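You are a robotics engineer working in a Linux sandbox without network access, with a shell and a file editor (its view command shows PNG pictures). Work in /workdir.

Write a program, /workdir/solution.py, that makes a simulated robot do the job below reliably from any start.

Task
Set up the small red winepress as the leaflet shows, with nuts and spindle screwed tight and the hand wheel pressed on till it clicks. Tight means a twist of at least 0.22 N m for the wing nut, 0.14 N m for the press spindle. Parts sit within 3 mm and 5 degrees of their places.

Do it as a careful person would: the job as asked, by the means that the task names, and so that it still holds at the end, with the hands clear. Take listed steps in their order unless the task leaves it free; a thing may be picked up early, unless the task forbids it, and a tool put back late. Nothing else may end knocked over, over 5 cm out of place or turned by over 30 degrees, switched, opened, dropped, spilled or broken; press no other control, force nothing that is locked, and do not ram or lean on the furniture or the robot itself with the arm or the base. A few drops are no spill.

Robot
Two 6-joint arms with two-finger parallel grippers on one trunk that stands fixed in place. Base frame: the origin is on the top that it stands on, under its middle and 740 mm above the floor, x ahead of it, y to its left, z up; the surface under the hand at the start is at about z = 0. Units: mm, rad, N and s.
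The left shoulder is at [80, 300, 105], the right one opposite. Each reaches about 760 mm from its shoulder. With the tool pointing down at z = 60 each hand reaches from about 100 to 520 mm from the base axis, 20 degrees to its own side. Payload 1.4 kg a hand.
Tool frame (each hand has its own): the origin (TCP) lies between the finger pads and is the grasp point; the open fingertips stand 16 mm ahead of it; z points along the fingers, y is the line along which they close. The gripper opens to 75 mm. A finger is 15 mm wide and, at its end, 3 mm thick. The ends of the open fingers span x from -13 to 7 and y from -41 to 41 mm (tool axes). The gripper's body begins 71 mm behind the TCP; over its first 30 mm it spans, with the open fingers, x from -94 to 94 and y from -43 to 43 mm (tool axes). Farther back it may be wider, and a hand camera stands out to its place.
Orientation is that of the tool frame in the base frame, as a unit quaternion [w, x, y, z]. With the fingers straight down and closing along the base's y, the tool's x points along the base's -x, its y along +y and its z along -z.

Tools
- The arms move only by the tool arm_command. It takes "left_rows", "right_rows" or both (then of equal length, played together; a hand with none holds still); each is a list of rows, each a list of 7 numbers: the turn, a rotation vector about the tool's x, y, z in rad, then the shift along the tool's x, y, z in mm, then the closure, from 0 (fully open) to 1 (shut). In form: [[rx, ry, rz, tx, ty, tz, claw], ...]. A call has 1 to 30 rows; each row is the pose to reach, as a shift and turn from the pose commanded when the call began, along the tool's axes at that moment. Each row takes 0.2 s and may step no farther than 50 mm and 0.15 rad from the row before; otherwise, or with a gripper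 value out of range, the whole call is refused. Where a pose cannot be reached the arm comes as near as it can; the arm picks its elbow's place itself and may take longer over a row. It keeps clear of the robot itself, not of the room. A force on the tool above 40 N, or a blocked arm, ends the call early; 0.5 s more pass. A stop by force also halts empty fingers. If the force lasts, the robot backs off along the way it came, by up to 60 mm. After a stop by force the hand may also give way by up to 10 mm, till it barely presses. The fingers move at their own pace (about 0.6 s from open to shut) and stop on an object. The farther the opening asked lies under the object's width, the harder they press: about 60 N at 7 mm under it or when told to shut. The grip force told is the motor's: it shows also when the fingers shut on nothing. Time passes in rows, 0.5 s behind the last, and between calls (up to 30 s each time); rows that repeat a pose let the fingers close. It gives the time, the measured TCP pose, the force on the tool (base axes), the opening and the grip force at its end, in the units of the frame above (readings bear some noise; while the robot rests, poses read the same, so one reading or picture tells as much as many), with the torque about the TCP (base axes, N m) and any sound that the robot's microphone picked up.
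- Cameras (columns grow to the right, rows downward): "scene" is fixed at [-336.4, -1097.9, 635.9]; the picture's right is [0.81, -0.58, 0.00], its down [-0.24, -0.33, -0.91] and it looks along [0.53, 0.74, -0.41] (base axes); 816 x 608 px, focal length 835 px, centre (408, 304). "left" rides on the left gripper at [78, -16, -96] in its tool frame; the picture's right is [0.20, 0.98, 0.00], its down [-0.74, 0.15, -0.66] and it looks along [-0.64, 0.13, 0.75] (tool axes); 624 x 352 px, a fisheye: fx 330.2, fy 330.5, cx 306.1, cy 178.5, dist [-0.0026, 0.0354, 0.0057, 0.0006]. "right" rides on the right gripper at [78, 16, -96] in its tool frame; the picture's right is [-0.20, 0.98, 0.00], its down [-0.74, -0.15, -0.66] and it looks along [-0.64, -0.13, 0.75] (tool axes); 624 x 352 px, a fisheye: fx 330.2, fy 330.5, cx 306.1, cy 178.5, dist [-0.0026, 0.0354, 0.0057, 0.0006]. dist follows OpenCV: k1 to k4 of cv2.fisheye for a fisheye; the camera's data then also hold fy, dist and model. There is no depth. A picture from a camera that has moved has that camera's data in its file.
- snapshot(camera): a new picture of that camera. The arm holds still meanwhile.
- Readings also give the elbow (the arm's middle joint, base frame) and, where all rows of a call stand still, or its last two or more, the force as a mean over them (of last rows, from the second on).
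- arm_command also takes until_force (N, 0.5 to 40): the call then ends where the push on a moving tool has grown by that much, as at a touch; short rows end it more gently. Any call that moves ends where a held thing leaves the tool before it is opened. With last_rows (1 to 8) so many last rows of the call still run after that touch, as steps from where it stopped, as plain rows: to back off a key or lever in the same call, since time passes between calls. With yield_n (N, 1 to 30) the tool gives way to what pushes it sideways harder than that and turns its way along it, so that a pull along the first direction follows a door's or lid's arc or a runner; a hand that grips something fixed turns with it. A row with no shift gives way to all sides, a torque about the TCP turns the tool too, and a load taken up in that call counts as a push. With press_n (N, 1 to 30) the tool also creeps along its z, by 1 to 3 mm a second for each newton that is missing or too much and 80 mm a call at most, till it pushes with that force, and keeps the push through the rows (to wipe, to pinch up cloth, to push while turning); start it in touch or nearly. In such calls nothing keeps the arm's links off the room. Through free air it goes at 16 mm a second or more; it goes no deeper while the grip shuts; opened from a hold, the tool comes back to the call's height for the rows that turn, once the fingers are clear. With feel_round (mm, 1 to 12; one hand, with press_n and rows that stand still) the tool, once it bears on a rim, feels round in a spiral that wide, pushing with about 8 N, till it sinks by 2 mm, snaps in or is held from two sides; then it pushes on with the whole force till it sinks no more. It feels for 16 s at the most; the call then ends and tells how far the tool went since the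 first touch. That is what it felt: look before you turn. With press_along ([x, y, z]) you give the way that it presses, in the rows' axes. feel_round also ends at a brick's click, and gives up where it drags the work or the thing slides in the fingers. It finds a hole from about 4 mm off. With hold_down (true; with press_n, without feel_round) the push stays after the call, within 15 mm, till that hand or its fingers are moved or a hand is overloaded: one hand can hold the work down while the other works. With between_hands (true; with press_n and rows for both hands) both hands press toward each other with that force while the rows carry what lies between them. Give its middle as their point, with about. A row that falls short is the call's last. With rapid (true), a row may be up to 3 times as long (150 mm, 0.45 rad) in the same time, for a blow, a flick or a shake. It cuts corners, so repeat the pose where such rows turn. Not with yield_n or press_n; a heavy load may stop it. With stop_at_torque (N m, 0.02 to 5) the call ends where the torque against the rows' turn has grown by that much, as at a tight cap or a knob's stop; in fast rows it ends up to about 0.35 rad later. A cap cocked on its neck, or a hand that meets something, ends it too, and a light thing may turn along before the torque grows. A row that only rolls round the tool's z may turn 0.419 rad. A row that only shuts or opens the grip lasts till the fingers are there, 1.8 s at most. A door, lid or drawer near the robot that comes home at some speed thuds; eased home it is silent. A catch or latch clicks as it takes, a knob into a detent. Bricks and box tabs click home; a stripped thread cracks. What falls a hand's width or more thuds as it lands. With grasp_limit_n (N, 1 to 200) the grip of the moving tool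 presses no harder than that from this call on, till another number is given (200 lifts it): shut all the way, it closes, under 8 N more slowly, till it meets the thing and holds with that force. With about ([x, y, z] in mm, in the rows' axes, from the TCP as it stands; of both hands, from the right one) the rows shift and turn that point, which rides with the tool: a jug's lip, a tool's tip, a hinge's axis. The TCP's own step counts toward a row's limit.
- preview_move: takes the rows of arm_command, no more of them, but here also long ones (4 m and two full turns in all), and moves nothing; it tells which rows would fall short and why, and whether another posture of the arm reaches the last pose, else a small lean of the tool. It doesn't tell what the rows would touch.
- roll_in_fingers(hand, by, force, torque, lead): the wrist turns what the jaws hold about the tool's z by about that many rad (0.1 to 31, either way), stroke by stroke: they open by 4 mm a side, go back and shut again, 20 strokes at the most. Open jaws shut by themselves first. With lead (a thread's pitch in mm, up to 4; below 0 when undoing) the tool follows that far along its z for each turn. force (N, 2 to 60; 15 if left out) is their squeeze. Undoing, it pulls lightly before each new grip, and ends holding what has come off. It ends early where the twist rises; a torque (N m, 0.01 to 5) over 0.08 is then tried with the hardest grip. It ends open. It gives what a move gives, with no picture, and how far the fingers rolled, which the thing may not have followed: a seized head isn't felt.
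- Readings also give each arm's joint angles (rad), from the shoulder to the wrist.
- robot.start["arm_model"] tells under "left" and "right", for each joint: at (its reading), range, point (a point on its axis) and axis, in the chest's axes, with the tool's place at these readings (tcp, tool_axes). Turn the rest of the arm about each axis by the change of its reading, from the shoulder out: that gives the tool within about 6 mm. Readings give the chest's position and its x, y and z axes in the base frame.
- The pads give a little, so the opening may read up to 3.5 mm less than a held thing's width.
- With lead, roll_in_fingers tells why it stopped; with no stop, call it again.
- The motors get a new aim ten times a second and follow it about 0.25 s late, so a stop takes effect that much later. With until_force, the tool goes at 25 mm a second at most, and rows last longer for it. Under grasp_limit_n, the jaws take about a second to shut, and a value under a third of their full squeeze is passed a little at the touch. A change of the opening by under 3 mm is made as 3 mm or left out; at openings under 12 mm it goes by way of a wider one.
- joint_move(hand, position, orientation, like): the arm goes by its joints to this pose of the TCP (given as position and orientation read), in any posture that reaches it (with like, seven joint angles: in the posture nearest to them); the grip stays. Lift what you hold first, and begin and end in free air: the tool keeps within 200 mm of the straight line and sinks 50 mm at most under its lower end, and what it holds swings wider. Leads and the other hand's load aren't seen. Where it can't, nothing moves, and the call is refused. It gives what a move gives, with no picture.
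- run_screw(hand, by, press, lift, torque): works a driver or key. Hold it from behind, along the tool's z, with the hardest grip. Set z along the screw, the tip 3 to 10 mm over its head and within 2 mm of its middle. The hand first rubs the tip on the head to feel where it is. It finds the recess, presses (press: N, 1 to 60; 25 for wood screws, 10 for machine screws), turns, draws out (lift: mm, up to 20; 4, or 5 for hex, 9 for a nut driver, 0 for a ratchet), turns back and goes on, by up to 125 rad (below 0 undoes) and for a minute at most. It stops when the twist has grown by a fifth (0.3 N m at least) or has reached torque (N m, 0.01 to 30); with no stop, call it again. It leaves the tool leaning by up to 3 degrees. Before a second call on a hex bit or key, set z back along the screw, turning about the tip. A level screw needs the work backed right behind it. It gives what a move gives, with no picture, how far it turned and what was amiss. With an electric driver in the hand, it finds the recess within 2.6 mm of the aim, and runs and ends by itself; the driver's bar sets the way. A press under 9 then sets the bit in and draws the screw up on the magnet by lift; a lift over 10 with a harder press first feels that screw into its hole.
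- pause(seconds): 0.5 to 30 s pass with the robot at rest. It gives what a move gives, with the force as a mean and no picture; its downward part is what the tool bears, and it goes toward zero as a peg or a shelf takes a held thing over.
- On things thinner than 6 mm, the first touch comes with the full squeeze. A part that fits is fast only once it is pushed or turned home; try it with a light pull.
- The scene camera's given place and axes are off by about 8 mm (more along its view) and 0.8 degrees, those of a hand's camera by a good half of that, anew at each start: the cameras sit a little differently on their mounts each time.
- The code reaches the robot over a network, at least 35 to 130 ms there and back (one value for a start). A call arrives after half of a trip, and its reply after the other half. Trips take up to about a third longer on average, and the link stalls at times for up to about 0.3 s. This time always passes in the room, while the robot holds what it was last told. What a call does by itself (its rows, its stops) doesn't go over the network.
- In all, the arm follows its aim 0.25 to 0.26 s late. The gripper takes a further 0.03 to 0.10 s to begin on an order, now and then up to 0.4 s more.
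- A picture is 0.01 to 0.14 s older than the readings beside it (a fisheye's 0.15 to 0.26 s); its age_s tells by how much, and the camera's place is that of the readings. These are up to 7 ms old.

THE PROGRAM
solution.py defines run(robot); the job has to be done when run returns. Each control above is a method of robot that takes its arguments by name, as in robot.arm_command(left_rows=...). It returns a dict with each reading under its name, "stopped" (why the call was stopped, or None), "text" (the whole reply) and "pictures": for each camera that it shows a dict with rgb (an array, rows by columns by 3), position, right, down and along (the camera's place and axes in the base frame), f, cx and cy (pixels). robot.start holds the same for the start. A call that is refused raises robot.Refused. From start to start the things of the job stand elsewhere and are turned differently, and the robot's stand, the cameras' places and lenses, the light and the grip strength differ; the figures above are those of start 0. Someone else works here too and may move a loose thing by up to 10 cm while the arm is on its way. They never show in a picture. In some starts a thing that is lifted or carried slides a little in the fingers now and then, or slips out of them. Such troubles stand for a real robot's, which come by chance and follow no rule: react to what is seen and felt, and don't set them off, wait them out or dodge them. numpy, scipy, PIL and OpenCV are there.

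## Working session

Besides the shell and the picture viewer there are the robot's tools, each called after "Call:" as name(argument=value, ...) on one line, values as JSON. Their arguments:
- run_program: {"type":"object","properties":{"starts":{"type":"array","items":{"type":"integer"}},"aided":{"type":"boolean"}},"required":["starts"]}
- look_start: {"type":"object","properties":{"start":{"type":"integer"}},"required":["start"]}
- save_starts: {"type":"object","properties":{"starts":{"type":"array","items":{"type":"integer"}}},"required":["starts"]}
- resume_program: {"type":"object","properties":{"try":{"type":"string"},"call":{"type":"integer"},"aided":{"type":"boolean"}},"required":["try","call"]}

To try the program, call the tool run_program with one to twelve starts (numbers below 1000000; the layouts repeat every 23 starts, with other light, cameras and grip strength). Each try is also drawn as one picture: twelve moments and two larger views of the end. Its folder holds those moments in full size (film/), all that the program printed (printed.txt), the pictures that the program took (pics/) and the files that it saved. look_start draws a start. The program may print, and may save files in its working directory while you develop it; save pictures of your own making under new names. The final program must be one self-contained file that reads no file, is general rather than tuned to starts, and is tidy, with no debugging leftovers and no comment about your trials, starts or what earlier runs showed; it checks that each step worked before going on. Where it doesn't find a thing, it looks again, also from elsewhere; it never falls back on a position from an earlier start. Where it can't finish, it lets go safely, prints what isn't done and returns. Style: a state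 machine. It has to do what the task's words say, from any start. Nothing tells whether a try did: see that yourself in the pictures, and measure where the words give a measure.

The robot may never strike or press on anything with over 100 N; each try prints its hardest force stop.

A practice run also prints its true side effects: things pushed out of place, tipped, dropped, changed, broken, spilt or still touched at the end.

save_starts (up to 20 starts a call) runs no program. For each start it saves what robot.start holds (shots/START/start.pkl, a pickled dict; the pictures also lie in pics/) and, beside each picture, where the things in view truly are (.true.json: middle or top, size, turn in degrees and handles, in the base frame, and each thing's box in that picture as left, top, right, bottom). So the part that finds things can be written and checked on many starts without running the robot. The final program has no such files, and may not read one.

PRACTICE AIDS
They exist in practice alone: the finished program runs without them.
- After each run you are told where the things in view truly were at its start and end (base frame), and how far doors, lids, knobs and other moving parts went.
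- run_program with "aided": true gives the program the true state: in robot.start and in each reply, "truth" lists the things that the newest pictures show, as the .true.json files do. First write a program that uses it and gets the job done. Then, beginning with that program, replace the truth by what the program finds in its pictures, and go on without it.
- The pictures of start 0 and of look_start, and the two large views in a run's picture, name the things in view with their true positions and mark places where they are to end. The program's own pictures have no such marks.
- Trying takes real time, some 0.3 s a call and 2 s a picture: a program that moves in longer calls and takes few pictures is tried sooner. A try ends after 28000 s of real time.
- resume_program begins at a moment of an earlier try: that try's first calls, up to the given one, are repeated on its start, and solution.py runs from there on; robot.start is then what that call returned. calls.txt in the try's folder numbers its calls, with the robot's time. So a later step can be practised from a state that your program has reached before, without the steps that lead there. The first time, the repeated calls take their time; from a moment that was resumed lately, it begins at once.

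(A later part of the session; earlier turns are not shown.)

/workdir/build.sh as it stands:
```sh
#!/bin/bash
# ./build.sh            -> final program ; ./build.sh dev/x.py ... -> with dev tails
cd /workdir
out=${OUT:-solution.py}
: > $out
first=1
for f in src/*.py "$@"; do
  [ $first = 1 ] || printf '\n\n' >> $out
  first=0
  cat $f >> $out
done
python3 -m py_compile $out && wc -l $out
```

```bash
cd /workdir && cat src/70_scene.py src/60_arm.py
```

```text
# ---------------------------------------------------------------------------
# The scene: both arms and all things, kept up to date from pictures
# ---------------------------------------------------------------------------

# Postures of the left arm (mirrored for the right) whose pictures cover its side of the table.
SURVEY = np.array([
    [1.3, -0.15, 1.5, 1.4, 0.7, -1.9], [1.1, 0.2, 1.35, 1.3, 0.95, -1.85], [1.05, -0.35, 1.85, 1.4, 0.95, -1.85],
    [0.05, -0.1, 1.55, 1.25, 0.8, -1.8], [-0.35, 0.1, 1.25, 1.3, 0.45, -1.8], [-0.2, -0.4, 1.55, 1.45, 0, 0],
    [-0.35, -0.2, 1.55, 1.45, -0.8, 1.85], [0.25, -0.1, 1.65, 1.3, -0.85, 1.8], [-0.3, -0.55, 1.85, 1.45, -0.9, 1.8]])
SURVEY_OPENINGS = (75, 15, 45, 15, 15, 75, 15, 30, 15)
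PARK = np.array([0.6, -0.5, 1.6, 1.35, 0, 0])
FINDING_ORDER = ("press", "ring", "hoop", "yoke", "rack", "block", "plunger", "wheel", "beaker", "parcel", "spindle", "nut")
ON_TABLE = np.array([1, 1, 0.02, 2e-4, 2e-4, 0.02])
USUAL_SUPPORT = {"parcel": 0.35, "spindle": 0.56, "beaker": 0.63, "nut": 0.66}
CONVINCING, DOUBTFUL = 0.62, 0.45
COARSE_TO_FINE = ((12, 5), (8, 2.5), (4, 1.3), (3, 0.8))


def mirrored(q, side):
    return q * [side, 1, 1, 1, side, side]


class Sighting:
    """A shape that is fixed to a frame, as one picture shows it."""

    def __init__(self, picture, frame, shape, screens, reach, offset=np.eye(4)):
        self.picture, self.frame, self.offset = picture, frame, offset
        self.edges = Edges(picture, shape, self.pose, screens, reach)

    @property
    def pose(self):
        return inv(self.picture.eye.pose) @ self.frame.pose @ self.offset

    def term(self, blur):
        T, G = self.frame.relative(self.picture.eye)
        return (adjoint(inv(self.offset)) @ G, *self.edges.pull(T @ self.offset, blur))


class Scene:
    def __init__(self, robot):
        self.belief = Belief()
        self.arms = [Arm(robot, self.belief, hand) for hand in ("left", "right")]
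        counts = dict.fromkeys(SHAPES, 1) | {"stave": 8, "nut": 2}
        self.things = [Thing(self.belief, kind) for kind, count in counts.items() for _ in range(count)]
        self.press, self.bench = self.one("press"), None
        for stave, place in zip(self.all("stave"), RACK_PLACES):
            stave.put(place, [0.4, 0.4, 0.1, 0.002, 0.002, 0.01], self.one("rack"))

    def all(self, kind):
        return [thing for thing in self.things if thing.kind == kind]

    def one(self, kind):
        return self.all(kind)[0]

    def fit(self, sightings, schedule):
        """Updates the belief from the sightings that `sightings(reach)` makes, coarse to fine."""
        def rounds():
            for reach, blur in schedule:
                seen = [sighting for sighting in sightings(reach) if sighting.edges.count > 3]
                for _ in range(3):
                    yield [sighting.term(blur) for sighting in seen]
        self.belief.update(rounds())

    def sightings(self, pictures, things, reach):
        known = [thing for thing in self.things if thing.known]
        poses = np.array([thing.pose for thing in known])
        for picture in pictures:
            seen = inv(picture.eye.pose) @ poses
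            middles = np.array([apply(T, thing.shape.middle) for T, thing in zip(seen, known)])
            cones = np.arcsin(np.minimum(1, [thing.shape.radius for thing in known] / norm(middles)))
            for k, thing in enumerate(known):
                if thing in things and angle_between(middles[k], UP) < 1.0 + cones[k]:
                    near = np.flatnonzero(angle_between(middles, middles[k]) < cones + cones[k])
                    screens = [apply(seen[j], known[j].shape.triangles) for j in near if j != k]
                    yield Sighting(picture, thing, thing.shape, [picture.gripper] + screens, reach)

    def finger_sightings(self, pictures, reach):
        for picture, side in itertools.product(pictures, (1, -1)):
            others = np.r_[GRIPPER_BODY.triangles, THICK_FINGERS[-side].triangles - [0, side * picture.opening / 2, 0]]
            screens = [apply(inv(picture.eye.local.value), others)]
            yield Sighting(picture, picture.eye.parent, FINGERS[side], screens, reach, shift(y=side * picture.opening / 2))

    def survey(self):
        """Takes pictures from above with both hands. Each keeps the arm's slack at its moment."""
        for arm in self.arms:
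            arm.fix_aim()
            part = np.linspace(0, 1, 9)[1:]
            lean = turn(2, arm.q[0]) @ turn(1, -0.55 * part) @ turn(2, -arm.q[0])
            lift = shift(z=(270 - arm.pose[2, 3]) * part) @ about(arm.pose[:3, 3], lean) @ arm.pose
            arm.follow(np.r_[arm.tool.joints_for(lift), [mirrored(PARK, arm.side)]])
        pictures = []
        for arm in self.arms:
            for q, opening in zip(mirrored(SURVEY, arm.side), SURVEY_OPENINGS):
                arm.claw = 1 - opening / FULL_OPENING
                arm.follow(np.linspace(arm.q, q, 30))
                tool = Tool(arm.tool.parent, arm.side, arm.tool.errors, self.belief.add(np.zeros(6), SLACK), arm.q)
                pictures.append(arm.snapshot(Frame(self.belief, tool, arm.eye.local)))
            arm.follow(np.linspace(arm.q, mirrored(PARK, arm.side), 30))
        return pictures

    def find_mount(self, arm, pictures):
        """Tries the camera all round its given place, and keeps the place from which the fingers fit best."""
        seen = list(self.finger_sightings([picture for picture in pictures if picture.wood is arm.wood], 30))
        moves = shift(*lattice(span(8, 1), span(8, 1), span(12, 2)).T)
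        scores = sum(sighting.edges.agreement(inv(moves) @ sighting.pose, 2).sum(1) for sighting in seen)
        arm.eye.local.value = arm.eye.local.value @ moves[scores.argmax()]

    def calibrate(self, pictures):
        """Finds the arms' errors from the fingers, from shared features and from the table's plane."""
        for arm in self.arms:
            self.find_mount(arm, pictures)
        self.fit(lambda reach: self.finger_sightings(pictures, reach), COARSE_TO_FINE[1:])
        for picture in pictures:
            picture.place_gripper()
        features = {picture: picture.features() for picture in pictures}
        overlaps = [Overlap(a, b, features) for a, b in itertools.combinations(pictures, 2)]
        overlaps = [overlap for overlap in overlaps if overlap.rays.shape[1] >= 8]
        self.belief.update([overlap.term(blur) for overlap in overlaps] for blur in (30, 20, 12, 8, 5, 3, 2, 1, 1))
        table = table_plane(pictures)
        for arm in self.arms:
            arm.tool.parent.local.value = inv(table) @ arm.tool.parent.pose
        ahead = level_grid((120, -150), (500, 150), 10).reshape(-1, 3)
        for arm in self.arms:
            own = [(picture, apply(inv(picture.eye.pose), ahead)) for picture in pictures if picture.wood is arm.wood]
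            seen = [picture.tints_at(points[picture.shows(points, [picture.gripper])]) for picture, points in own]
            arm.wood[:] = np.median(np.concatenate(seen), 0)
        return overlaps

    def take_stock(self):
        """Surveys the table, calibrates both arms and finds the things."""
        lasting = len(self.belief.unknowns)
        pictures = self.survey()
        overlaps = self.calibrate(pictures)
        top = TopView(pictures, AREA)
        self.bench = Bench(top)
        sheet = find_leaflet(np.concatenate([overlap.points() for overlap in overlaps]))
        if sheet is not None:
            self.one("leaflet").put(sheet, ON_TABLE * [2, 2, 1, 1, 1, 0.5])
        for kind in FINDING_ORDER:
            for thing in self.all(kind):
                self.locate(thing, top, RESTS[kind][:1], 0.15)
        self.fit(lambda reach: self.sightings(pictures, self.parts(), reach), COARSE_TO_FINE[2:])
        self.belief.drop_after(lasting)

    def parts(self):
        return [thing for thing in self.things if thing.known and thing.kind != "leaflet"]

    def support(self, picture, thing):
        """How well the picture bears out a thing's outline, against what is usual; 0 if it hardly shows it."""
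        for sighting in self.sightings([picture], [thing], 3):
            if sighting.edges.count > 12:
                return sighting.edges.agreement(sighting.pose, 0.9).mean() / USUAL_SUPPORT.get(thing.kind, 0.72)
        return 0.0

    def examine(self, arm, thing, doubt, frame=None, instead=None):
        """Fits the scene to a new picture and tells how well it bears the thing out.

        The fit is tried with the thing as it was, shifted by `doubt` and at `instead`; if none of these
        convinces, also with the arm farther off. A thing that no fit finds is left as it was.
        """
        picture, eye = arm.snapshot(), arm.eye.pose[:3, 3]
        near = [other for other in self.parts() if other is thing or norm(other.middle - eye) < 200 + other.shape.radius]
        before = self.belief.save()

        def attempt(scale, handicap, pose=None, wide=False):
            self.belief.restore(before)
            if pose is not None:
                thing.local.value = thing.local.value @ inv(thing.pose) @ pose
            thing.loosen(scale * doubt, frame)
            self.belief.loosen(arm.tool.slack, 3 * SLACK * wide)
            thing.root.loosen(3 * ON_TABLE * (wide and thing.root is not thing))
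            self.fit(lambda reach: self.sightings([picture], near, reach), ((26, 10),) * wide + COARSE_TO_FINE)
            support = self.support(picture, thing)
            return support - handicap, support, self.belief.save()

        outcomes = [attempt(0.1, 0), attempt(1, 0.1)] + ([] if instead is None else [attempt(0.3, -0.03, instead)])
        if max(outcome[1] for outcome in outcomes) < CONVINCING + 0.15:
            outcomes += [attempt(0.1, 0.1, instead, True), attempt(2.5, 0.15, None, True)]
        _, support, state = max(outcomes, key=lambda outcome: outcome[0])
        self.belief.restore(state if support > DOUBTFUL else before)
        if support <= DOUBTFUL:
            near = [other for other in near if other is not thing]
            self.fit(lambda reach: self.sightings([picture], near, reach), COARSE_TO_FINE)
        return support

    def locate(self, thing, top, rests, least_merit):
        """Looks for a thing wherever the table is free."""
        thing.found = False
        staves = [stave.local.value for stave in self.all("stave") if stave.parent is thing and stave.found]
        shape = make_rack(staves) if thing.kind == "rack" else thing.shape
        grid = top.grid + 4 * UP
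        allowed = (self.bench.inset(grid) > -30) & (np.minimum(self.distance(grid, 10), STAND.distance(grid)) > 3)
        screens = {picture: [picture.gripper] for picture in top.pictures}
        guesses = [Guess(thing.kind, shape, pose, top.pictures, screens) for rest in rests
                   for pose in top.candidates(thing.kind, shape, *rest, allowed, 3 if shape.radius > 50 else 8)]
        guesses = [guess for guess in guesses if self.distance(apply(guess.pose, shape.skin), 0).min() > -5]

        def merit(guess):
            return guess.merit - 0.08 * sum(norm(guess.middle - place) < 10 for place in thing.missed_at)

        best = max(guesses, key=merit, default=None)
        if best and merit(best) > least_merit:
            reverse = Guess(thing.kind, shape, about(best.middle, turn(2, np.pi)) @ best.pose, top.pictures, screens)
            thing.put(max(best, reverse, key=merit).pose, 2 * ON_TABLE)
            self.bench.take_in(apply(thing.pose, shape.skin))

    def distance(self, points, enough, but=()):
        """The distance of points from the things, exact up to `enough`."""
        nearest = np.full(points.shape[:-1], float(enough))
        solids = [(thing.shape, thing.pose) for thing in self.things if thing.known and thing not in but]
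        for shape, pose in solids:
            offsets = points - apply(pose, shape.middle)
            near = np.einsum("...i,...i", offsets, offsets) < (shape.radius + enough) ** 2
            if near.any():
                nearest[near] = np.minimum(nearest[near], shape.distance(apply(inv(pose), points[near])))
        return nearest
# ---------------------------------------------------------------------------
# Driving a soft arm with friction
# ---------------------------------------------------------------------------

FULL_OPENING = 75.0
STIFFNESS = np.array([80.0, 80.0, 80.0, 10.0, 10.0, 10.0]) * 1000
SLACK = np.array([0.12, 0.12, 0.15, 0.2, 0.2, 0.2]) * DEG
READING_NOISE = np.full(6, 0.03 * DEG)
MOUNTS = {1: motion([78, -16, -96, -0.599, -0.488, 1.304]), -1: motion([78, 16, -96, -0.516, -0.633, 1.690])}
SWINGS = lattice([1], *[(-1, 1)] * 5) * [1.0, 1.5, 1.5, 1.5, 1.5, 1.2] * DEG
ORIGIN = np.zeros(3)


class Trouble(Exception):
    """Something didn't go as it should; the state machine decides what follows."""


def paced(path, speeds):
    """Rows along a joint path, at about the given mm a row for each leg, eased at both ends."""
    poses = forward(path, 0)
    steps = six_vector(inv(poses[:-1]) @ poses[1:])
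    lengths = np.max([norm(steps[:, :3]), 330 * norm(steps[:, 3:]), 240 * np.abs(np.diff(path, axis=0)).max(1)], 0)
    times = np.r_[0, np.cumsum(lengths / speeds + 1e-6)]
    rows = int(times[-1]) + 4
    rates = np.minimum(1, np.minimum(np.arange(1, rows + 1) / 2, np.arange(rows, 0, -1) ** 1.5 / 8))
    at = times[-1] * np.cumsum(rates) / rates.sum()
    return np.stack([np.interp(at, times, joint) for joint in path.T], 1)


def within_limits(q, margin):
    return np.clip(q, JOINT_LOW + margin, JOINT_HIGH - margin)


def give(frames, point):
    """How far each joint's aim has to lie beyond the joint for a point of the tool to press down with 1 N."""
    return -jacobian(frames, apply(frames[-1], point))[..., 2] / STIFFNESS


class Friction:
    """Learns how far each joint's aim has to lead the joint: friction, sag and the load's weight."""

    def __init__(self):
        self.belief = Belief()
        band, growth = np.array([0.22, 0.3, 0.3, 0.4, 0.4, 0.3]), np.array([0, 0.1, 0.07, 0.1, 0.1, 0.1])
        self.model = self.belief.add(np.r_[band, growth, np.zeros(12)] * DEG,
                                     np.repeat([0.12, 0.04, 0.15, 0.06], 6) * DEG)
        self.weight, self.load_at = self.belief.add(np.zeros(1), [0.0]), ORIGIN

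    def terms(self, q, direction):
        load = gravity_torque(q)
        factors = np.stack([direction, direction * np.abs(load), np.ones_like(q), load], -2)
        lift = -give(links(q, 0), self.load_at)
        return np.concatenate([factors[..., k, None, :] * np.eye(6) for k in range(4)] + [lift[..., None]], -1)

    def lead(self, q, direction):
        return self.terms(q, direction + 0 * q) @ np.r_[self.model.value, self.weight.value]

    def learn(self, q, direction, lead, spread):
        weight = np.diag(np.ones(6) / spread ** 2)
        surprise = np.clip(lead - self.lead(q, direction), -5 * spread, 5 * spread)
        self.belief.loosen(self.model, np.repeat([0.01, 0, 0.04, 0], 6) * DEG)
        self.belief.update([[(self.terms(q, direction), weight, weight @ surprise)]])

    def expect_load(self, weight, point=ORIGIN):
        self.belief.reset(self.weight, np.array([weight]), [0.2 * weight])
        self.load_at = point


class Arm:
    def __init__(self, robot, belief, hand):
        self.robot, self.belief, self.hand = robot, belief, hand
        self.side = 1 if hand == "left" else -1
        base = Frame(belief, None, belief.add(np.eye(4), [8, 8, 8, 0.03, 0.03, 0.03]))
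        flex, flex_spread = np.array([[0, 0.7, 0.95, 7, 13, 13], [0.1, 0.4, 0.4, 2, 3, 4]]) / 1000
        errors = belief.add(np.r_[np.zeros(6), flex], np.r_[np.full(6, 0.035), flex_spread])
        self.tool = Tool(base, self.side, errors, belief.add(np.zeros(6), SLACK), self.joints(robot.start))
        self.eye = Frame(belief, self.tool, belief.add(MOUNTS[self.side], [3, 3, 5, 0.006, 0.006, 0.006]))
        self.friction, self.wood = Friction(), np.zeros(3)
        self.reply, self.held, self.claw, self.clicked = robot.start, None, 0.0, False
        self.forget_aim()

    q = property(lambda self: self.tool.q)
    pose = property(lambda self: self.tool.pose)
    opening = property(lambda self: self.reply[self.hand + "_opening"])
    twist = property(lambda self: self.reply[self.hand + "_ft_torque"][2])
    base = property(lambda self: np.array([60.0, 300.0 * self.side, 0.0]))

    def joints(self, reply):
        q = np.array(reply[self.hand + "_joint angles"], float)[[0, 1, 3, 4, 5, 6]]
        return (q - [0, 0, 0, 0, np.pi / 2, 0]) * [-self.side, 1, 1, 1, -self.side, -self.side]

    def read(self, reply):
        q = self.joints(reply)
        self.belief.fade(self.tool.slack, np.exp(-norm(q - self.q) / 1.5), SLACK)
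        self.belief.loosen(self.tool.slack, READING_NOISE)
        self.reply, self.tool.q = reply, q
        self.clicked |= any(sound in str(reply.get("heard")) for sound in ("click", "snap"))

    def forget_aim(self):
        """Rows count from the commanded pose; after a stop that is only known roughly."""
        self.aim, self.aim_known, self.direction = self.q, False, np.zeros(6)

    def fix_aim(self):
        """In free air, a joint move makes the commanded pose known again."""
        if self.aim_known:
            return
        aim = within_limits(self.aim, 0.02)
        pose = forward(aim, self.side)
        x, y, z, w = Rotation.from_matrix(pose[:3, :3]).as_quat().tolist()
        try:
            self.read(self.robot.joint_move(hand=self.hand, position=pose[:3, 3].tolist(), orientation=[w, x, y, z]))
            self.aim, self.aim_known = aim, True
        except self.robot.Refused:
            pass

    def send(self, aims, **options):
        """Plays joint aims as rows, split where a step or a call would be too long."""
        aims = np.r_[[self.aim], within_limits(aims, 0.005)]
        poses = forward(aims, self.side)
        steps = six_vector(inv(poses[:-1]) @ poses[1:])
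        parts = np.maximum(norm(steps[:, :3]) / 46, norm(steps[:, 3:]) / 0.14).astype(int) + 1
        aims = np.concatenate([np.linspace(a, b, n + 1)[1:] for a, b, n in zip(aims, aims[1:], parts)])
        for chunk in np.array_split(aims, -(-len(aims) // 30)):
            steps = six_vector(inv(forward(self.aim, self.side)) @ forward(chunk, self.side))
            rows = np.c_[steps[:, 3:], steps[:, :3], np.full(len(steps), self.claw)].tolist()
            try:
                reply = self.robot.arm_command(**{self.hand + "_rows": rows}, **options)
            except self.robot.Refused as refusal:
                raise Trouble(f"a move of the {self.hand} arm was refused: {refusal}")
            self.read(reply)
            self.aim = chunk[-1]
            if reply["stopped"] or any("out of reach" in key for key in reply):
                self.forget_aim()
                raise Trouble(f"the {self.hand} arm stopped short: {reply['stopped'] or 'out of reach'}")

    def lead_for(self, rows):
        """The aims that take the joints along the rows against their friction."""
        directions, last = [], self.q
        for q in rows:
            self.direction = np.clip(self.direction + (q - last) / (0.08 * DEG), -1, 1)
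            directions.append(self.direction)
            last = q
        return rows + self.friction.lead(rows, np.array(directions))

    def bear(self, rows, point, forces, swings=0.0):
        """Follows rows while a point of the tool presses down with the given forces.

        Meanwhile all joints swing to and fro, which keeps them from sticking and rocks the tool about that point.
        """
        frames = self.tool.frames(rows[-1])
        swing = SWINGS[norm(SWINGS @ jacobian(frames, apply(frames[-1], point))[:, :3]).argmin()]
        beats = swings * (-1) ** (np.arange(len(rows)) // 2)
        self.direction = np.zeros(6)
        bends = forces[:, None] * give(self.tool.frames(rows), point)
        self.send(rows + self.friction.lead(rows, self.direction) + bends + np.outer(beats, swing))

    def settle(self, q, point, swing):
        """In free air, a swing that dies down leaves the joints nearer to their aims than a plain move does."""
        self.bear(np.tile(q, (18, 1)), point, np.zeros(18), np.r_[np.linspace(swing, 0.2, 17), 0])
        self.friction.learn(self.q, self.direction, self.aim - self.q, 0.17 * DEG)

    def follow(self, path, speed=32, free=True):
        """Runs along a joint path. In free air the arm has to arrive, and its lag is learnt from."""
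        rows, aim_known = paced(np.r_[[self.q], path], speed), self.aim_known
        self.send(self.lead_for(np.r_[rows, rows[-1:]]))
        if free:
            spread = np.where(np.abs(self.direction) > 0.99, 0.25, 0.7) * DEG
            self.friction.learn(self.q, self.direction, self.aim - self.q, spread)
            if norm((self.tool.pose_at(within_limits(rows[-1], 0.01)) - self.pose)[:3, 3]) > 26 - 9 * aim_known:
                raise Trouble(f"the {self.hand} arm is held back")

    def straight(self, pose, start=None):
        """The joint path on which the tool goes straight to a pose."""
        return self.tool.joints_for(between(self.pose if start is None else start, pose, np.linspace(0, 1, 13)[1:]))

    def relax(self):
        """Takes the strain off the joints, so that the tool stays where it is and pushes nothing."""
        self.direction = np.zeros(6)
        self.send(np.linspace(self.aim, self.q + self.friction.lead(self.q, self.direction), 3)[1:])

    def grip(self, opening, force=200):
        self.claw = float(np.clip(1 - opening / FULL_OPENING, 0, 1))
        self.send([self.aim] * 2, grasp_limit_n=force)

    def still_picture(self):
        """A picture that keeps its camera's place when the arm moves on."""
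        return self.snapshot(types.SimpleNamespace(pose=self.eye.pose, local=self.eye.local))

    def snapshot(self, eye=None):
        data = self.robot.snapshot(camera=self.hand)["pictures"][self.hand]
        return Picture(data, eye or self.eye, self.opening, self.wood)
```

```bash
cd /workdir && cat dev/job.py dev/t17.py dev/t18.py
```

```text
# dev tail: logs, checkpoints, resume
import glob, traceback, json
CFG = json.load(open(os.environ.get('CFG', '/workdir/dev/cfg.json'))); json.dump(CFG, open('cfg.json', 'w'))
def _wrap(cls, name, after):
    f = getattr(cls, name)
    def g(s, *a, **k):
        r = f(s, *a, **k); after(s, r, *a, **k); return r
    setattr(cls, name, g)
def _rel(b, t): return fmt(inv(b.frame) @ t.pose @ inv(b.turned))
def _F(arm): return np.array(arm.reply[arm.hand + '_force'])
_wrap(Hand, 'line_up', lambda s, r, b, p: log('  lined', _rel(b, s.arm.held), 'want', fmt(p[:6]), 'F', _F(s.arm)))
_wrap(Hand, 'guide', lambda s, r, b, a, k: log('  guided', _rel(b, s.arm.held), 'want', fmt(k[-1][:6]), 'F', _F(s.arm), 'open', s.arm.opening))
_wrap(Hand, 'try_seat', lambda s, r, b, aim: log('  try_seat', r, aim[:2]))
_wrap(Hand, 'take', lambda s, r, t, tw, h: log('  took', r, s.arm.hand, 'open', s.arm.opening, 'w', h.width, 'pitch', round(h.pitch / DEG), 'grip', s.arm.reply[s.arm.hand + '_grip_force']))
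_wrap(Hand, 'let_go', lambda s, r, p: log('  let go'))
def _turned(s, r, angles, **k):
    log(f'   turn rows {len(angles)} got {(s.held_at-s.bearing)/DEG:.0f} twist {s.arm.twist:.2f} open {s.arm.opening:.1f} z {s.thing.pose[2,3]:.1f}', 'F', _F(s.arm), 'drift', (s.arm.pose - s.screwed(s.held_at - s.bearing) @ s.held[0])[:3, 3])
_wrap(Screwing, 'turn_through', _turned)
_wrap(Screwing, 'take_hold', lambda s, r: log(f'  stroke {s.strokes} grip {s.grip} at {(s.held_at-s.low)/DEG:.0f} open {s.arm.opening:.1f} twist {s.arm.twist:.2f}', truth(s.thing.kind, s.thing.middle)))
_read = Arm.read
KEYS = set()
def _read2(s, r):
    _read(s, r)
    new = set(r) - KEYS; KEYS.update(r)
    odd = [k for k in r if not k.startswith(('left_', 'right_', 'chest', 'left joints', 'right joints')) and k not in ('t', 'text', 'stopped', 'pictures', 'truth', 'stops so far')]
    if odd: log('   reply', {k: r[k] for k in odd})
Arm.read = _read2
def _now(job): return max(a.reply['t'] for a in job.scene.arms)
def dev_run(job, state):
    t0 = time.time()
    while state is not State.DONE:
        if state is State.CHOOSE or state is State.CLICK or (state is State.GRIP_THREAD and job.screwing is None):
            os.makedirs('ck', exist_ok=True); save((job, state, REC.n, REC.last), f'ck/{REC.n:04d}.pkl')
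            if job.kind in CFG.get('stop_after', []) and not job.todo[job.kind]: state = State.FINISH
        if state not in (State.GRIP_THREAD, State.RUN_DOWN):
            log(state.name, job.kind, f't {_now(job):.0f} real {time.time()-t0:.0f} cpu {time.process_time():.0f}')
        was = state
        try:
            state = getattr(job, state.value)()
        except Trouble as trouble:
            print(f'[{REC.n}] {state.name}: {trouble}'); log('TROUBLE', state.name, trouble)
            state = job.setback(State.RECOVER)
        if was is State.CHOOSE and state is State.FETCH:
            p = job.plan; log(f' plan {job.kind} {p.hand.arm.hand} cost {p.cost:.1f} w {p.hold.width} pitch {p.hold.pitch/DEG:.0f} spot {p.spot is not None} seat', fmt(job.seat))
        if was is State.CHECK and job.thing and job.berth:
            log('  sits', _rel(job.berth, job.thing), truth(job.kind, job.thing.middle))
        if job.setbacks > CFG.get('patience', 99) and state is not State.DONE and was is not State.FINISH: state = State.FINISH
    print('left', [k for k, v in job.todo.items() if v])
    print(f'calls {REC.n} t {_now(job):.0f} real {time.time()-t0:.0f} cpu {time.process_time():.0f}')
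def _mark(r): return (r.get('t'), str(r.get('left_joint angles')), str(r.get('right_joint angles')))
_put = Recorder.put
def _put2(s, name, k, r):
    _put(s, name, k, r)
    if isinstance(r, dict): s.last = _mark(r)
Recorder.put = _put2
def run(robot):
    robot = Recorder(robot)
    try:
        if robot.start.get('t', 1) > 0.5:
            job, state, robot.n, _ = restore('/workdir/runs/' + CFG['resume'][str(START)], robot)
            for a in job.scene.arms: a.robot = robot
        else: job, state = Job(robot), State.SURVEY
        dev_run(job, state)
    except Exception:
        print(f'[{robot.n}] CRASH', traceback.format_exc()[-900:])
# drops on purpose, to practise the recovery
DROPS = [tuple(d) for d in CFG.get('drops', {}).get(str(START), [])]; COUNT = {}
_insert = Hand.insert
def _insert2(s, berth):
    arm = s.arm; kind = arm.held.kind; COUNT[kind] = COUNT.get(kind, 0) + 1
    d = [d for d in DROPS if d[0] == kind and d[1] == COUNT[kind]]
    if not d: return _insert(s, berth)
    robot = arm.robot
    class Dropper:
        Refused = robot.Refused
        def __getattr__(_, n): return getattr(robot, n)
        def arm_command(_, **k):
            rows = k[arm.hand + '_rows']
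            if len(rows) < 14: return robot.arm_command(**k)
            rows = rows[:min(d[0][2], len(rows) - 6) + 2]
            for r in rows[-3:]: r[6] = 0.0
            arm.robot = robot; arm.read(robot.arm_command(**{arm.hand + '_rows': rows})); arm.forget_aim(); arm.grip(0)
            raise Trouble('dropped on purpose')
    arm.robot = Dropper()
    try: _insert(s, berth)
    finally: arm.robot = robot
Hand.insert = _insert2
_locate = Scene.locate
def _locate2(s, thing, top, rests, least):
    _locate(s, thing, top, rests, least)
    if len(rests) > 1 or thing.missed_at: log(' locate', thing.kind, thing.found, thing.middle, 'z axis', thing.pose[:3, 2], truth(thing.kind, thing.middle))
Scene.locate = _locate2
exec(open('/workdir/dev/load.py').read())
_loc=Scene.locate;_G=Guess.__init__;ALL=[]
def gi(s,*a): _G(s,*a);ALL.append(s)
Guess.__init__=gi
def loc(s,t,top,rests,m):
    ALL.clear();_loc(s,t,top,rests,m);r=t.known;s.top=top
    L=sorted(ALL,key=lambda g:-g.merit);LOG.append(f"{t.kind[:4]} {L[0].merit:.2f}/{max([g.merit for g in L if norm(g.middle-L[0].middle)>25]+[-1]):.2f}"+('' if r else ' MISSING'));return r
Scene.locate=loc
for run in sys.argv[1:]:
    LOG=[];r=Replay(run);sc=Scene(r);t0=time.time();sc.take_stock();top=sc.top;del sc.top
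    print(run,f'{time.time()-t0:.0f}s',', '.join(LOG))
    tot=np.zeros(top.grid.shape[:2]+(4,),np.float32)+1e-3
    for p,w,c,wt in top.layers(0): tot[w]+=np.dstack([c*wt[...,None]**3,wt**3])
    im=np.uint8((tot[...,:3]/tot[...,3:]).clip(0,255));im[np.abs(sc.bench.inset(top.grid))<1.2]=(255,0,255);im=im[::-1,::-1,::-1].copy()
    px=lambda P:(int((AREA[1,1]-P[1])/2),int((AREA[1,0]-P[0])/2))
    for t in sc.things:
        if t.known:
            for a,b in apply(t.pose,t.shape.ends.reshape(-1,3)).reshape(-1,2,3): cv2.line(im,px(a),px(b),(0,200,0),1)
    cv2.imwrite(f'/tmp/top_{run}.png',im); save(sc,f'/workdir/v/{run}.scene')
exec(open('/workdir/dev/load.py').read())
for run in sys.argv[1:]:
    sc=restore(f'/workdir/v/{run}.scene');pil=[Hand(sc,a) for a in sc.arms];pl=Planner(sc,pil);out=[];t0=time.time()
    for kind,part in PARTS.items():
        seats=list(part.seats)
        while seats:
            things=[t for t in sc.all(kind) if not t.seated];seat=seats.pop(pl.hardest(things[0],seats))
            for it in range(4):
                t1=time.time();p=pl.plan(things,seat)
                if p is None:
                    t=things[0];d=pl.drag(t);out.append(f'{kind[:4]} NONE(end {len(pl.endings(things[0],seat))})'+(f' drag {d[0].arm.hand[0]} {norm(d[2]):.0f} p{np.arccos(-d[1][2,2])/DEG:.0f}' if d else ' NODRAG'))
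                    if not d: break
                    t.put(shift(*d[2])@t.pose,ON_TABLE);continue
                t=p.thing;out.append(f'{kind[:2]} {p.hand.arm.hand[0]}{p.hold.pitch/DEG:.0f}{"w" if p.hold.width==26 else ""} {p.cost:.1f}'+('' if p.spot is None else '>>')+(f' ({time.time()-t1:.0f}s)' if time.time()-t1>5 else ''))
                if p.spot is None: break
                t.put(p.spot,ON_TABLE)
            b=sc.one(part.base)
            if kind in THREADS:
                t.put(b.pose@seat@shift(z=part.course[-1,2]),ON_TABLE,b);w=pl.window(t);out.append(f'WIN {w[0].arm.hand[0]} p{np.arccos(-w[1][0][2,2])/DEG:.0f} {(w[3]-w[2])/DEG:.0f}')
            t.put(b.pose@seat,ON_TABLE,b);t.seated=True
    h,T=pl.thumb(t);web=apply(t.pose,WEB_TOP*UP);q=h.arm.tool.joints_for(shift(*web)@T);bend=give(h.arm.tool.frames(q),FINGER_EDGE)
    out.append(f'THUMB {h.arm.hand[0]} p{np.arccos(-T[2,2])/DEG:.0f} az{heading(T[:,2])/DEG:.0f} F{(CLICK_FORCES*(joint_room(q+CLICK_FORCES[:,None]*bend)>0.01)).max()} {bend*30}')
    print(run,f'{time.time()-t0:.0f}s',sc.press.pose[:2,3],', '.join(out),flush=True)
```

```bash
cd /workdir && export OMP_NUM_THREADS=1 OPENBLAS_NUM_THREADS=1 && cat dev/load.py dev/keep.py dev/rec.py | head -120; ls v/*.scene; OUT=/tmp/plain.py ./build.sh; ls runs/018_start0 | head; cat src/75_paths.py
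```

```text
import glob, pickle, sys, time
for _f in sorted(glob.glob('/workdir/src/*.py')): exec(compile(open(_f).read(), _f, 'exec'))
np.set_printoptions(precision=2, suppress=True, linewidth=200)
def readlog(run):
    run = '/workdir/runs/' + run
    with open(run + '/log.pkl', 'rb') as f:
        while True:
            try: n, k, r = pickle.load(f)
            except Exception: return
            if isinstance(r, dict):
                for p in (r.get('pictures') or {}).values(): p['rgb'] = cv2.imdecode(p['rgb'], 1)
            yield n, k, r
def crop(im, cx, cy, w, h, z, lab='', gain=1.0):
    M = np.float32([[z, 0, -(cx - w / 2) * z + (z - 1) / 2], [0, z, -(cy - h / 2) * z + (z - 1) / 2]])
    o = cv2.warpAffine(im, M, (int(w * z), int(h * z)), flags=cv2.INTER_CUBIC)
    if gain != 1: o = (255 * (o / 255.) ** (1 / gain)).astype(np.uint8)
    o = np.ascontiguousarray(o[..., ::-1]); cv2.putText(o, str(lab), (3, 16), 0, .55, (0, 255, 255), 2); return o
def grid(ims, cols, out='/workdir/v/a.png', scale=1):
    h = max(i.shape[0] for i in ims); w = max(i.shape[1] for i in ims); rows = -(-len(ims) // cols); S = np.zeros((rows * h, cols * w, 3), np.uint8)
    for k, i in enumerate(ims): r, c = divmod(k, cols); S[r * h:r * h + i.shape[0], c * w:c * w + i.shape[1]] = i
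    cv2.imwrite(out, S if scale == 1 else cv2.resize(S, None, fx=scale, fy=scale, interpolation=cv2.INTER_AREA))
class Replay:
    class Refused(Exception): pass
    class End(BaseException): pass
    def __init__(s, run, stop=1e9):
        s.it = readlog(run); s.start = next(s.it)[2]; s.truth = {}; s.n = 0; s.stop = stop; s.note(s.start)
    def note(s, r):
        for t in r.get('truth') or []: s.truth[(t['name'].split()[-1], *t['centre'][:2])] = t
    def __getattr__(s, name):
        if name.startswith('__'): raise AttributeError(name)
        def call(**k):
            s.n += 1
            n, k0, r = next(s.it, (None,) * 3)
            if n != name or s.n > s.stop: raise s.End(f'call {s.n}: {name} vs {n}')
            if isinstance(r, str): raise s.Refused(r)
            s.note(r); return r
        return call
def draw(pic, items, z=2, gain=1.2, box=None, lab=''):
    x0, y0, w, h = box or (0, 0, *pic.size); im = crop(pic.rgb, x0 + w / 2, y0 + h / 2, w, h, z, lab, gain)
    for i, (sh, T) in enumerate(items):
        P, *_ = outline(sh, T, 5 / z / 330); P = apply(T, P); P = P[pic.inside(pic.project(P))]
        for j, (o, U) in enumerate(items):
            if j != i: P = P[~hidden(P, apply(U, o.triangles))]
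        for u, v in (pic.project(P) - [x0, y0] + .5) * z - .5: cv2.rectangle(im, (int(u), int(v)), (int(u) + 1, int(v) + (z > 2)), (0, 255, 0), -1)
    return im
def items(sc, pic):
    into = inv(pic.eye.pose); M = inv(pic.eye.local.value)
    return [(t.shape, into @ t.pose) for t in sc.things if t.known] + [(FINGERS[s], M @ shift(y=s * pic.opening / 2)) for s in (1, -1)]
exec(open('/workdir/dev/keep.py').read())
import pickle, io
def _names():
    g = globals(); m = {id(v): ('g', k) for k, v in g.items() if isinstance(v, (type, Shape))}
    m.update({id(v): ('s', k) for k, v in SHAPES.items()})
    m.update({id(v): ('p', k) for k, v in g.get('PARTS', {}).items()}); return m
def save(obj, path):
    m = _names()
    class P(pickle.Pickler):
        def persistent_id(s, o):
            if type(o).__name__ in ('Recorder', 'Replay', 'Fake') : return ('r', 0)
            return m.get(id(o))
    with open(path, 'wb') as f: P(f).dump(obj)
def restore(path, robot=None):
    class U(pickle.Unpickler):
        def persistent_load(s, p): return robot if p[0] == 'r' else {'g': globals(), 's': SHAPES, 'p': globals().get('PARTS')}[p[0]][p[1]]
    with open(path, 'rb') as f: return U(f).load()
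import pickle, time, os, sys
np.set_printoptions(precision=2, suppress=True, linewidth=200)
class Recorder:
    def __init__(s, robot):
        s.r = robot; s.start = robot.start; s.Refused = robot.Refused; s.n = 0; s.truths = []; globals()['REC'] = s; s.f = open('log.pkl', 'wb'); s.put('start', {}, robot.start); s.wait = 0
    def put(s, name, k, r):
        if isinstance(r, dict) and r.get('pictures'):
            r = {**r, 'pictures': {c: {**p, 'rgb': cv2.imencode('.png', p['rgb'], [cv2.IMWRITE_PNG_COMPRESSION, 1])[1]} for c, p in r['pictures'].items()}}
        pickle.dump((name, k, r), s.f); s.f.flush()
    def __getattr__(s, name):
        def call(**k):
            s.n += 1; t = time.time()
            try: r = getattr(s.r, name)(**k)
            except s.Refused as e:
                s.put(name, k, str(e)); print('REFUSED', name, e); raise
            s.wait += time.time() - t
            s.put(name, k, r)
            if r.get('truth'): s.truths = s.truths[-5:] + [r['truth']]
            if r.get('stopped'): print('STOPPED', s.n, name, r['stopped'])
            return r
        return call
v/008_start1.scene
v/008_start10.scene
v/008_start13.scene
v/008_start14.scene
v/008_start21.scene
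v/008_start40.scene
v/014_start10.scene
v/014_start15.scene
v/014_start2.scene
v/014_start21.scene
v/014_start40.scene
v/014_start6.scene
v/015_start0.scene
v/015_start2.scene
v/015_start21.scene
v/015_start6.scene
2604 /tmp/plain.py
calls.txt
cfg.json
ck
dev.txt
film
film.png
log.pkl
ov
pics
printed.txt
# ---------------------------------------------------------------------------
# Paths that keep clear of the table, the things and the robot itself
# ---------------------------------------------------------------------------

WIDE = 28.0
HIGH = np.array([0, -0.35, 1.25, 1.3, 0, 0])
SMALL_SHIFTS = shift(*(9 * unit(lattice((-1, 0, 1), (-1, 0, 1), (0, 1))[np.arange(18) != 8] * 1.0)).T)
SMALL_TURNS = np.concatenate([shift(z=3) @ turn(axis, [-0.08, 0.08]) for axis in range(3)])


def hand_balls(side, opening):
    finger = FINGER_BALLS + [0, opening / 2, 0, 0]
    return np.r_[finger, finger * [1, -1, 1, 1], HAND_BALLS, [CAMERA_BALL * [1, side, 1, 1]]]


def joint_line(a, b):
    return np.linspace(a, b, int(np.abs((b - a) * [2, 2, 2, 1, 1, 0.6]).max() / 0.08) + 2)[1:]


class Pilot:
    """Moves one arm through the scene."""

    def __init__(self, scene, arm):
        self.scene, self.arm = scene, arm
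        self.other = next(other for other in scene.arms if other is not arm)
        self.random = np.random.default_rng(0)

    def room(self, q, opening, but=(), grasping=False):
        """The least free space round the arm, and what it carries, in each posture."""
        arm, scene = self.arm, self.scene
        hand = hand_balls(arm.side, opening)
        if arm.held and not grasping:
            hand = np.r_[hand, np.c_[apply(arm.held.local.value, arm.held.shape.skin), np.zeros(150)]]
        frames = arm.tool.frames(q)
        groups = [(6, hand), (3, LINK_BALLS[3]), (2, LINK_BALLS[2]), (1, LINK_BALLS[1])]
        points = np.concatenate([apply(frames[link], balls[:, :3]) for link, balls in groups], 1)
        radii = np.concatenate([balls[:, 3] for _, balls in groups])
        above = points[..., 2] - radii
        if grasping:
            above[:, radii < 1] *= 6
        free = np.minimum(above - scene.bench.height(points), scene.distance(points, 80, (*but, arm.held)) - radii)
        coarse = np.flatnonzero((radii[:-3] > 5) | (np.arange(len(radii) - 3) % 5 == 0))
        robot = STAND.distance(points[:, coarse])
        robot[:, :-5] = np.minimum(robot[:, :-5], UPPER_ARM.distance(apply(inv(frames[1]), points[:, coarse[:-5]])))
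        if not grasping:
            robot = np.minimum(robot, self.room_from_other(points[:, coarse]))
        return np.minimum(free.min(1), (robot - radii[coarse]).min(1)).clip(None, WIDE)

    def room_from_other(self, points):
        frames = self.other.tool.frames(self.other.q)
        groups = [*LINK_BALLS.items(), (6, np.array([(0, 0, -20, 60), (-44, 0, -90, 75), (70, 0, -100, 40)]))]
        centres = np.concatenate([apply(frames[link], balls[:, :3]) for link, balls in groups])
        return (norm(points[..., None, :] - centres) - np.concatenate([balls[:, 3] for _, balls in groups])).min(-1)

    def way_out(self, q):
        """Small steps that lead from a posture up and away into wide free space."""
        tool, opening = self.arm.tool, self.arm.opening
        path, room = [q], self.room(q[None], opening)[0]
        while room < WIDE and len(path) < 25:
            pose = tool.pose_at(path[-1])
            moves = np.r_[SMALL_SHIFTS, about(pose[:3, 3], SMALL_TURNS)]
            options = within_limits(tool.joints_for(moves @ pose), 0.03)
            rooms = self.room(options, opening)
            rises = tool.pose_at(options)[:, 2, 3] - pose[2, 3]
            best = np.argmax(rooms + 0.25 * rises - 3 * norm(options - path[-1]))
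            path.append(options[best])
            room = rooms[best]

    def bridge(self, start, goal):
        """The shortest free path over random raised postures; legs are checked as they are needed."""
        opening = self.arm.opening
        needed = min(WIDE - 6, self.room(np.array([start, goal]), opening).min() - 2)
        for scatter in (0.1, 0.25, 0.4):
            nodes = start + self.random.uniform(-0.1, 1.1, (80, 1)) * (goal - start)
            nodes[:, 1:4] += self.random.uniform(0, 1.1, (80, 1)) * (HIGH - nodes)[:, 1:4]
            nodes = within_limits(nodes + self.random.normal(0, scatter, nodes.shape), 0.05)
            nodes = np.r_[[start, goal], nodes[self.room(nodes, opening) >= WIDE]]
            lengths = norm((nodes[:, None] - nodes) * [2, 2, 2, 1, 1, 0.6]) + 0.2
            free = set()
            for _ in range(80):
                _, before = dijkstra(lengths, indices=1, return_predecessors=True)
                stops = [0]
                while before[stops[-1]] >= 0:
                    stops.append(before[stops[-1]])
                legs = list(zip(stops, stops[1:]))
                for i, j in [leg for leg in legs if leg not in free]:
                    if self.room(joint_line(nodes[i], nodes[j]), opening).min() < needed:
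                        lengths[i, j] = lengths[j, i] = 0
                        break
                    free.add((i, j))
                else:
                    if legs:
                        return np.concatenate([joint_line(nodes[i], nodes[j]) for i, j in legs])
                    break
        raise Trouble(f"the {self.arm.hand} arm finds no free path")

    def run(self, path, free=True):
        self.arm.follow(path, np.clip(1.3 * self.room(path, self.arm.opening), 8, 36), free)

    def withdraw(self):
        path = self.way_out(self.arm.q)
        if len(path) > 1:
            self.run(path[1:], False)

    def travel(self, goal):
        """Goes to a posture, by the shortest way if that is no tighter than its ends."""
        arm = self.arm
        goal = within_limits(goal, 0.02)
        if self.room(arm.q[None], arm.opening)[0] < 4:
            self.withdraw()
        path = joint_line(arm.q, goal)
        rooms = self.room(np.r_[[arm.q], path], arm.opening)
        if rooms.min() < min(rooms[0], rooms[-1]) - 1 or (rooms < WIDE - 6).sum() > 5:
            out, back = self.way_out(arm.q), self.way_out(goal)[::-1]
            path = np.r_[out[1:], self.bridge(out[-1], back[0]), back[1:]]
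        self.run(path)

    def viewpoint(self, point, distance, pitch, unlike=()):
        """A free posture whose camera sees a point from about `pitch` above, unlike the given directions."""
        arm = self.arm
        azimuth, down, roll, extra = lattice(span(180, 20)[1:], pitch + span(15, 15), span(180, 20)[1:], (0, 60, 140)).T
        sights = shift(*point) @ turn(2, azimuth * DEG) @ turn(1, (90 + down) * DEG) @ shift(z=-distance - extra)
        q = arm.tool.joints_for(sights @ turn(2, roll * DEG) @ turn(0, -0.27) @ inv(arm.eye.local.value))
        cost = 0.3 * norm(q - arm.q) + np.abs(down - pitch) / 30 + extra / 50
        for direction in unlike:
            cost += 3 * np.abs(sights[:, :3, 2] @ direction) ** 2
        order = [k for k in np.argsort(cost) if joint_room(q[k]) > 0.08]
        for chosen in np.array_split(np.array(order[:300], int), 10) if len(order) >= 10 else ():
            lines = np.linspace(sights[chosen, :3, 3], point + 45 * -sights[chosen, :3, 2], 14, axis=1)
            clear = np.minimum(self.scene.distance(lines, 10, [self.other.held]), self.room_from_other(lines) + 35)
            good = chosen[(clear.min(1) > 3) & (self.room(q[chosen], arm.opening) > WIDE - 6)]
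            if len(good):
                return q[good[0]]

    def park(self):
        if np.abs(self.arm.q - mirrored(PARK, self.arm.side)).max() > 0.1:
            self.travel(mirrored(PARK, self.arm.side))
```

```bash
cd /workdir && export OMP_NUM_THREADS=1 OPENBLAS_NUM_THREADS=1 && (timeout 550 python3 dev/t17.py 018_start0 018_start13 > /tmp/a.txt 2>&1 & timeout 550 python3 dev/t17.py 015_start2 015_start6 > /tmp/b.txt 2>&1; wait); cat /tmp/a.txt /tmp/b.txt
```

```text
018_start0 28s pres 0.49/0.07, ring 0.48/-0.02, hoop 0.59/0.31, yoke 0.56/-1.00, rack 0.49/0.34, bloc 0.58/0.21, plun 0.63/0.08, whee 0.55/0.10, beak 0.45/0.27, parc 0.40/0.12, spin 0.41/0.11, nut 0.39/0.37, nut 0.37/0.12
018_start13 28s pres 0.59/0.05, ring 0.51/-0.05, hoop 0.59/0.35, yoke 0.79/-1.00, rack 0.43/0.31, bloc 0.68/0.31, plun 0.63/0.04, whee 0.53/-0.01, beak 0.64/0.18, parc 0.35/0.16, spin 0.32/0.18, nut 0.37/0.36, nut 0.36/0.18
015_start2 27s pres 0.50/0.02, ring 0.48/-0.07, hoop 0.69/0.29, yoke 0.61/-1.00, rack 0.49/0.38, bloc 0.60/0.19, plun 0.56/0.10, whee 0.54/0.10, beak 0.38/0.16, parc 0.38/0.11, spin 0.33/0.12, nut 0.44/0.42, nut 0.42/0.12
015_start6 26s pres 0.38/0.07, ring 0.51/-0.02, hoop 0.60/0.37, yoke 0.41/0.30, rack 0.42/0.37, bloc 0.55/0.17, plun 0.55/0.07, whee 0.60/0.10, beak 0.36/0.14, parc 0.33/0.09, spin 0.45/0.05, nut 0.39/0.35, nut 0.35/0.09
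```

```bash
cd /workdir && export OMP_NUM_THREADS=1 OPENBLAS_NUM_THREADS=1 && (timeout 550 python3 dev/t18.py 018_start0 018_start13 > /tmp/a.txt 2>&1 & timeout 550 python3 dev/t18.py 015_start2 015_start6 > /tmp/b.txt 2>&1; wait); cat /tmp/a.txt /tmp/b.txt
```

```text
018_start0 28s [ 346.01 -110.72] be r15 1.2, ri l20 2.2, pa r10 2.3, st l30 1.5, st r40 2.1, st r45 3.1, st r50 2.4, st l40 2.1, st r60 3.1, st l30 1.9, st l30 2.1, ho l30 3.5, pl r25 1.3, yo r30 2.7, nu r-45 3.0, WIN r p30 120, nu r-115 2.5>>, nu l100 7.5 (6s), WIN r p50 130, sp r75 2.4, WIN r p55 130, wh r30 2.0, THUMB r p55 az80 F50.0 [ 0.    0.12  0.12  0.27  0.28 -0.  ]
018_start13 36s [346.86 243.16] be l0 0.9, ri l20 2.3, pa l10 2.4, st l20w 1.2, st l30 1.9, st l30 1.7, st l20w 1.1, st l20 1.6, st l25 1.6, st l15 1.6, st l25 1.6, hoop NONE(end 38) drag l 130 p45, ho l30 3.5, pl l25 1.3, yo l35 5.2, nu r90 3.2, WIN l p40 130, nu r95 3.6, WIN l p30 120, spin NONE(end 31) drag r 80 p15, sp r80 3.0, WIN l p45 120, wh l45 3.1, THUMB l p60 az30 F50.0 [ 0.    0.09  0.13  0.29  0.3  -0.  ]
015_start2 27s [353.98 238.81] be l10 1.0, ri l15 2.2, pa r45 3.7, st l25w 1.2, st l20w 1.2, st l30 1.9, st l20 1.7, st l30 1.8, st l25 1.8, st l20 1.7, st l25 1.8, ho l45 4.2, pl l30 1.3, yo l40 6.3, nu r60 2.2, WIN l p35 120, nu r-90 4.8>>, nu r100 7.9 (5s), WIN l p40 120, sp r-85 3.2>>, sp r65 1.8, WIN l p50 120, wh l30 2.0, THUMB l p60 az30 F50.0 [-0.    0.1   0.13  0.29  0.3   0.  ]
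015_start6 37s [ 351.8  -162.12] be r20 1.2, ri l25 2.4, pa l40 3.6, st r25w 1.2, st r40 2.4, st l5 0.8>>, st r30 1.5, st r50 2.9, st l45 2.4, st l50w 4.7, st l35 2.8, st r50w 4.0, ho r30 3.6, pl r25 1.2, yo l45 3.1, nu r75 2.5, WIN r p30 120, nut NONE(end 85) drag r 130 p25, nu r-60 2.9, WIN r p45 130, sp r80 2.5, WIN r p40 120, wh r30 2.0, THUMB r p60 az70 F50.0 [ 0.    0.1   0.13  0.29  0.3  -0.  ]
```

```bash
cd /workdir && cat > dev/cfg.json <<'E'
{"patience": 9, "resume": {}, "drops": {"2": [["stave", 2, 8]], "4": [["stave", 7, 10], ["wheel", 1, 8]], "8": [["stave", 1, 5], ["plunger", 1, 8]], "10": [["nut", 1, 8]], "11": [["stave", 4, 12], ["spindle", 1, 8]], "12": [["stave", 8, 6]]}}
E
./build.sh dev/rec.py dev/keep.py dev/dbg.py dev/job.py && rm -rf /tmp/src_019 && cp -r src /tmp/src_019 && df -h /workdir | tail -1 && du -sh runs
```

```text
2777 solution.py
/dev/vda        252G  7.0G   75G   9% /
2.7G	runs
```

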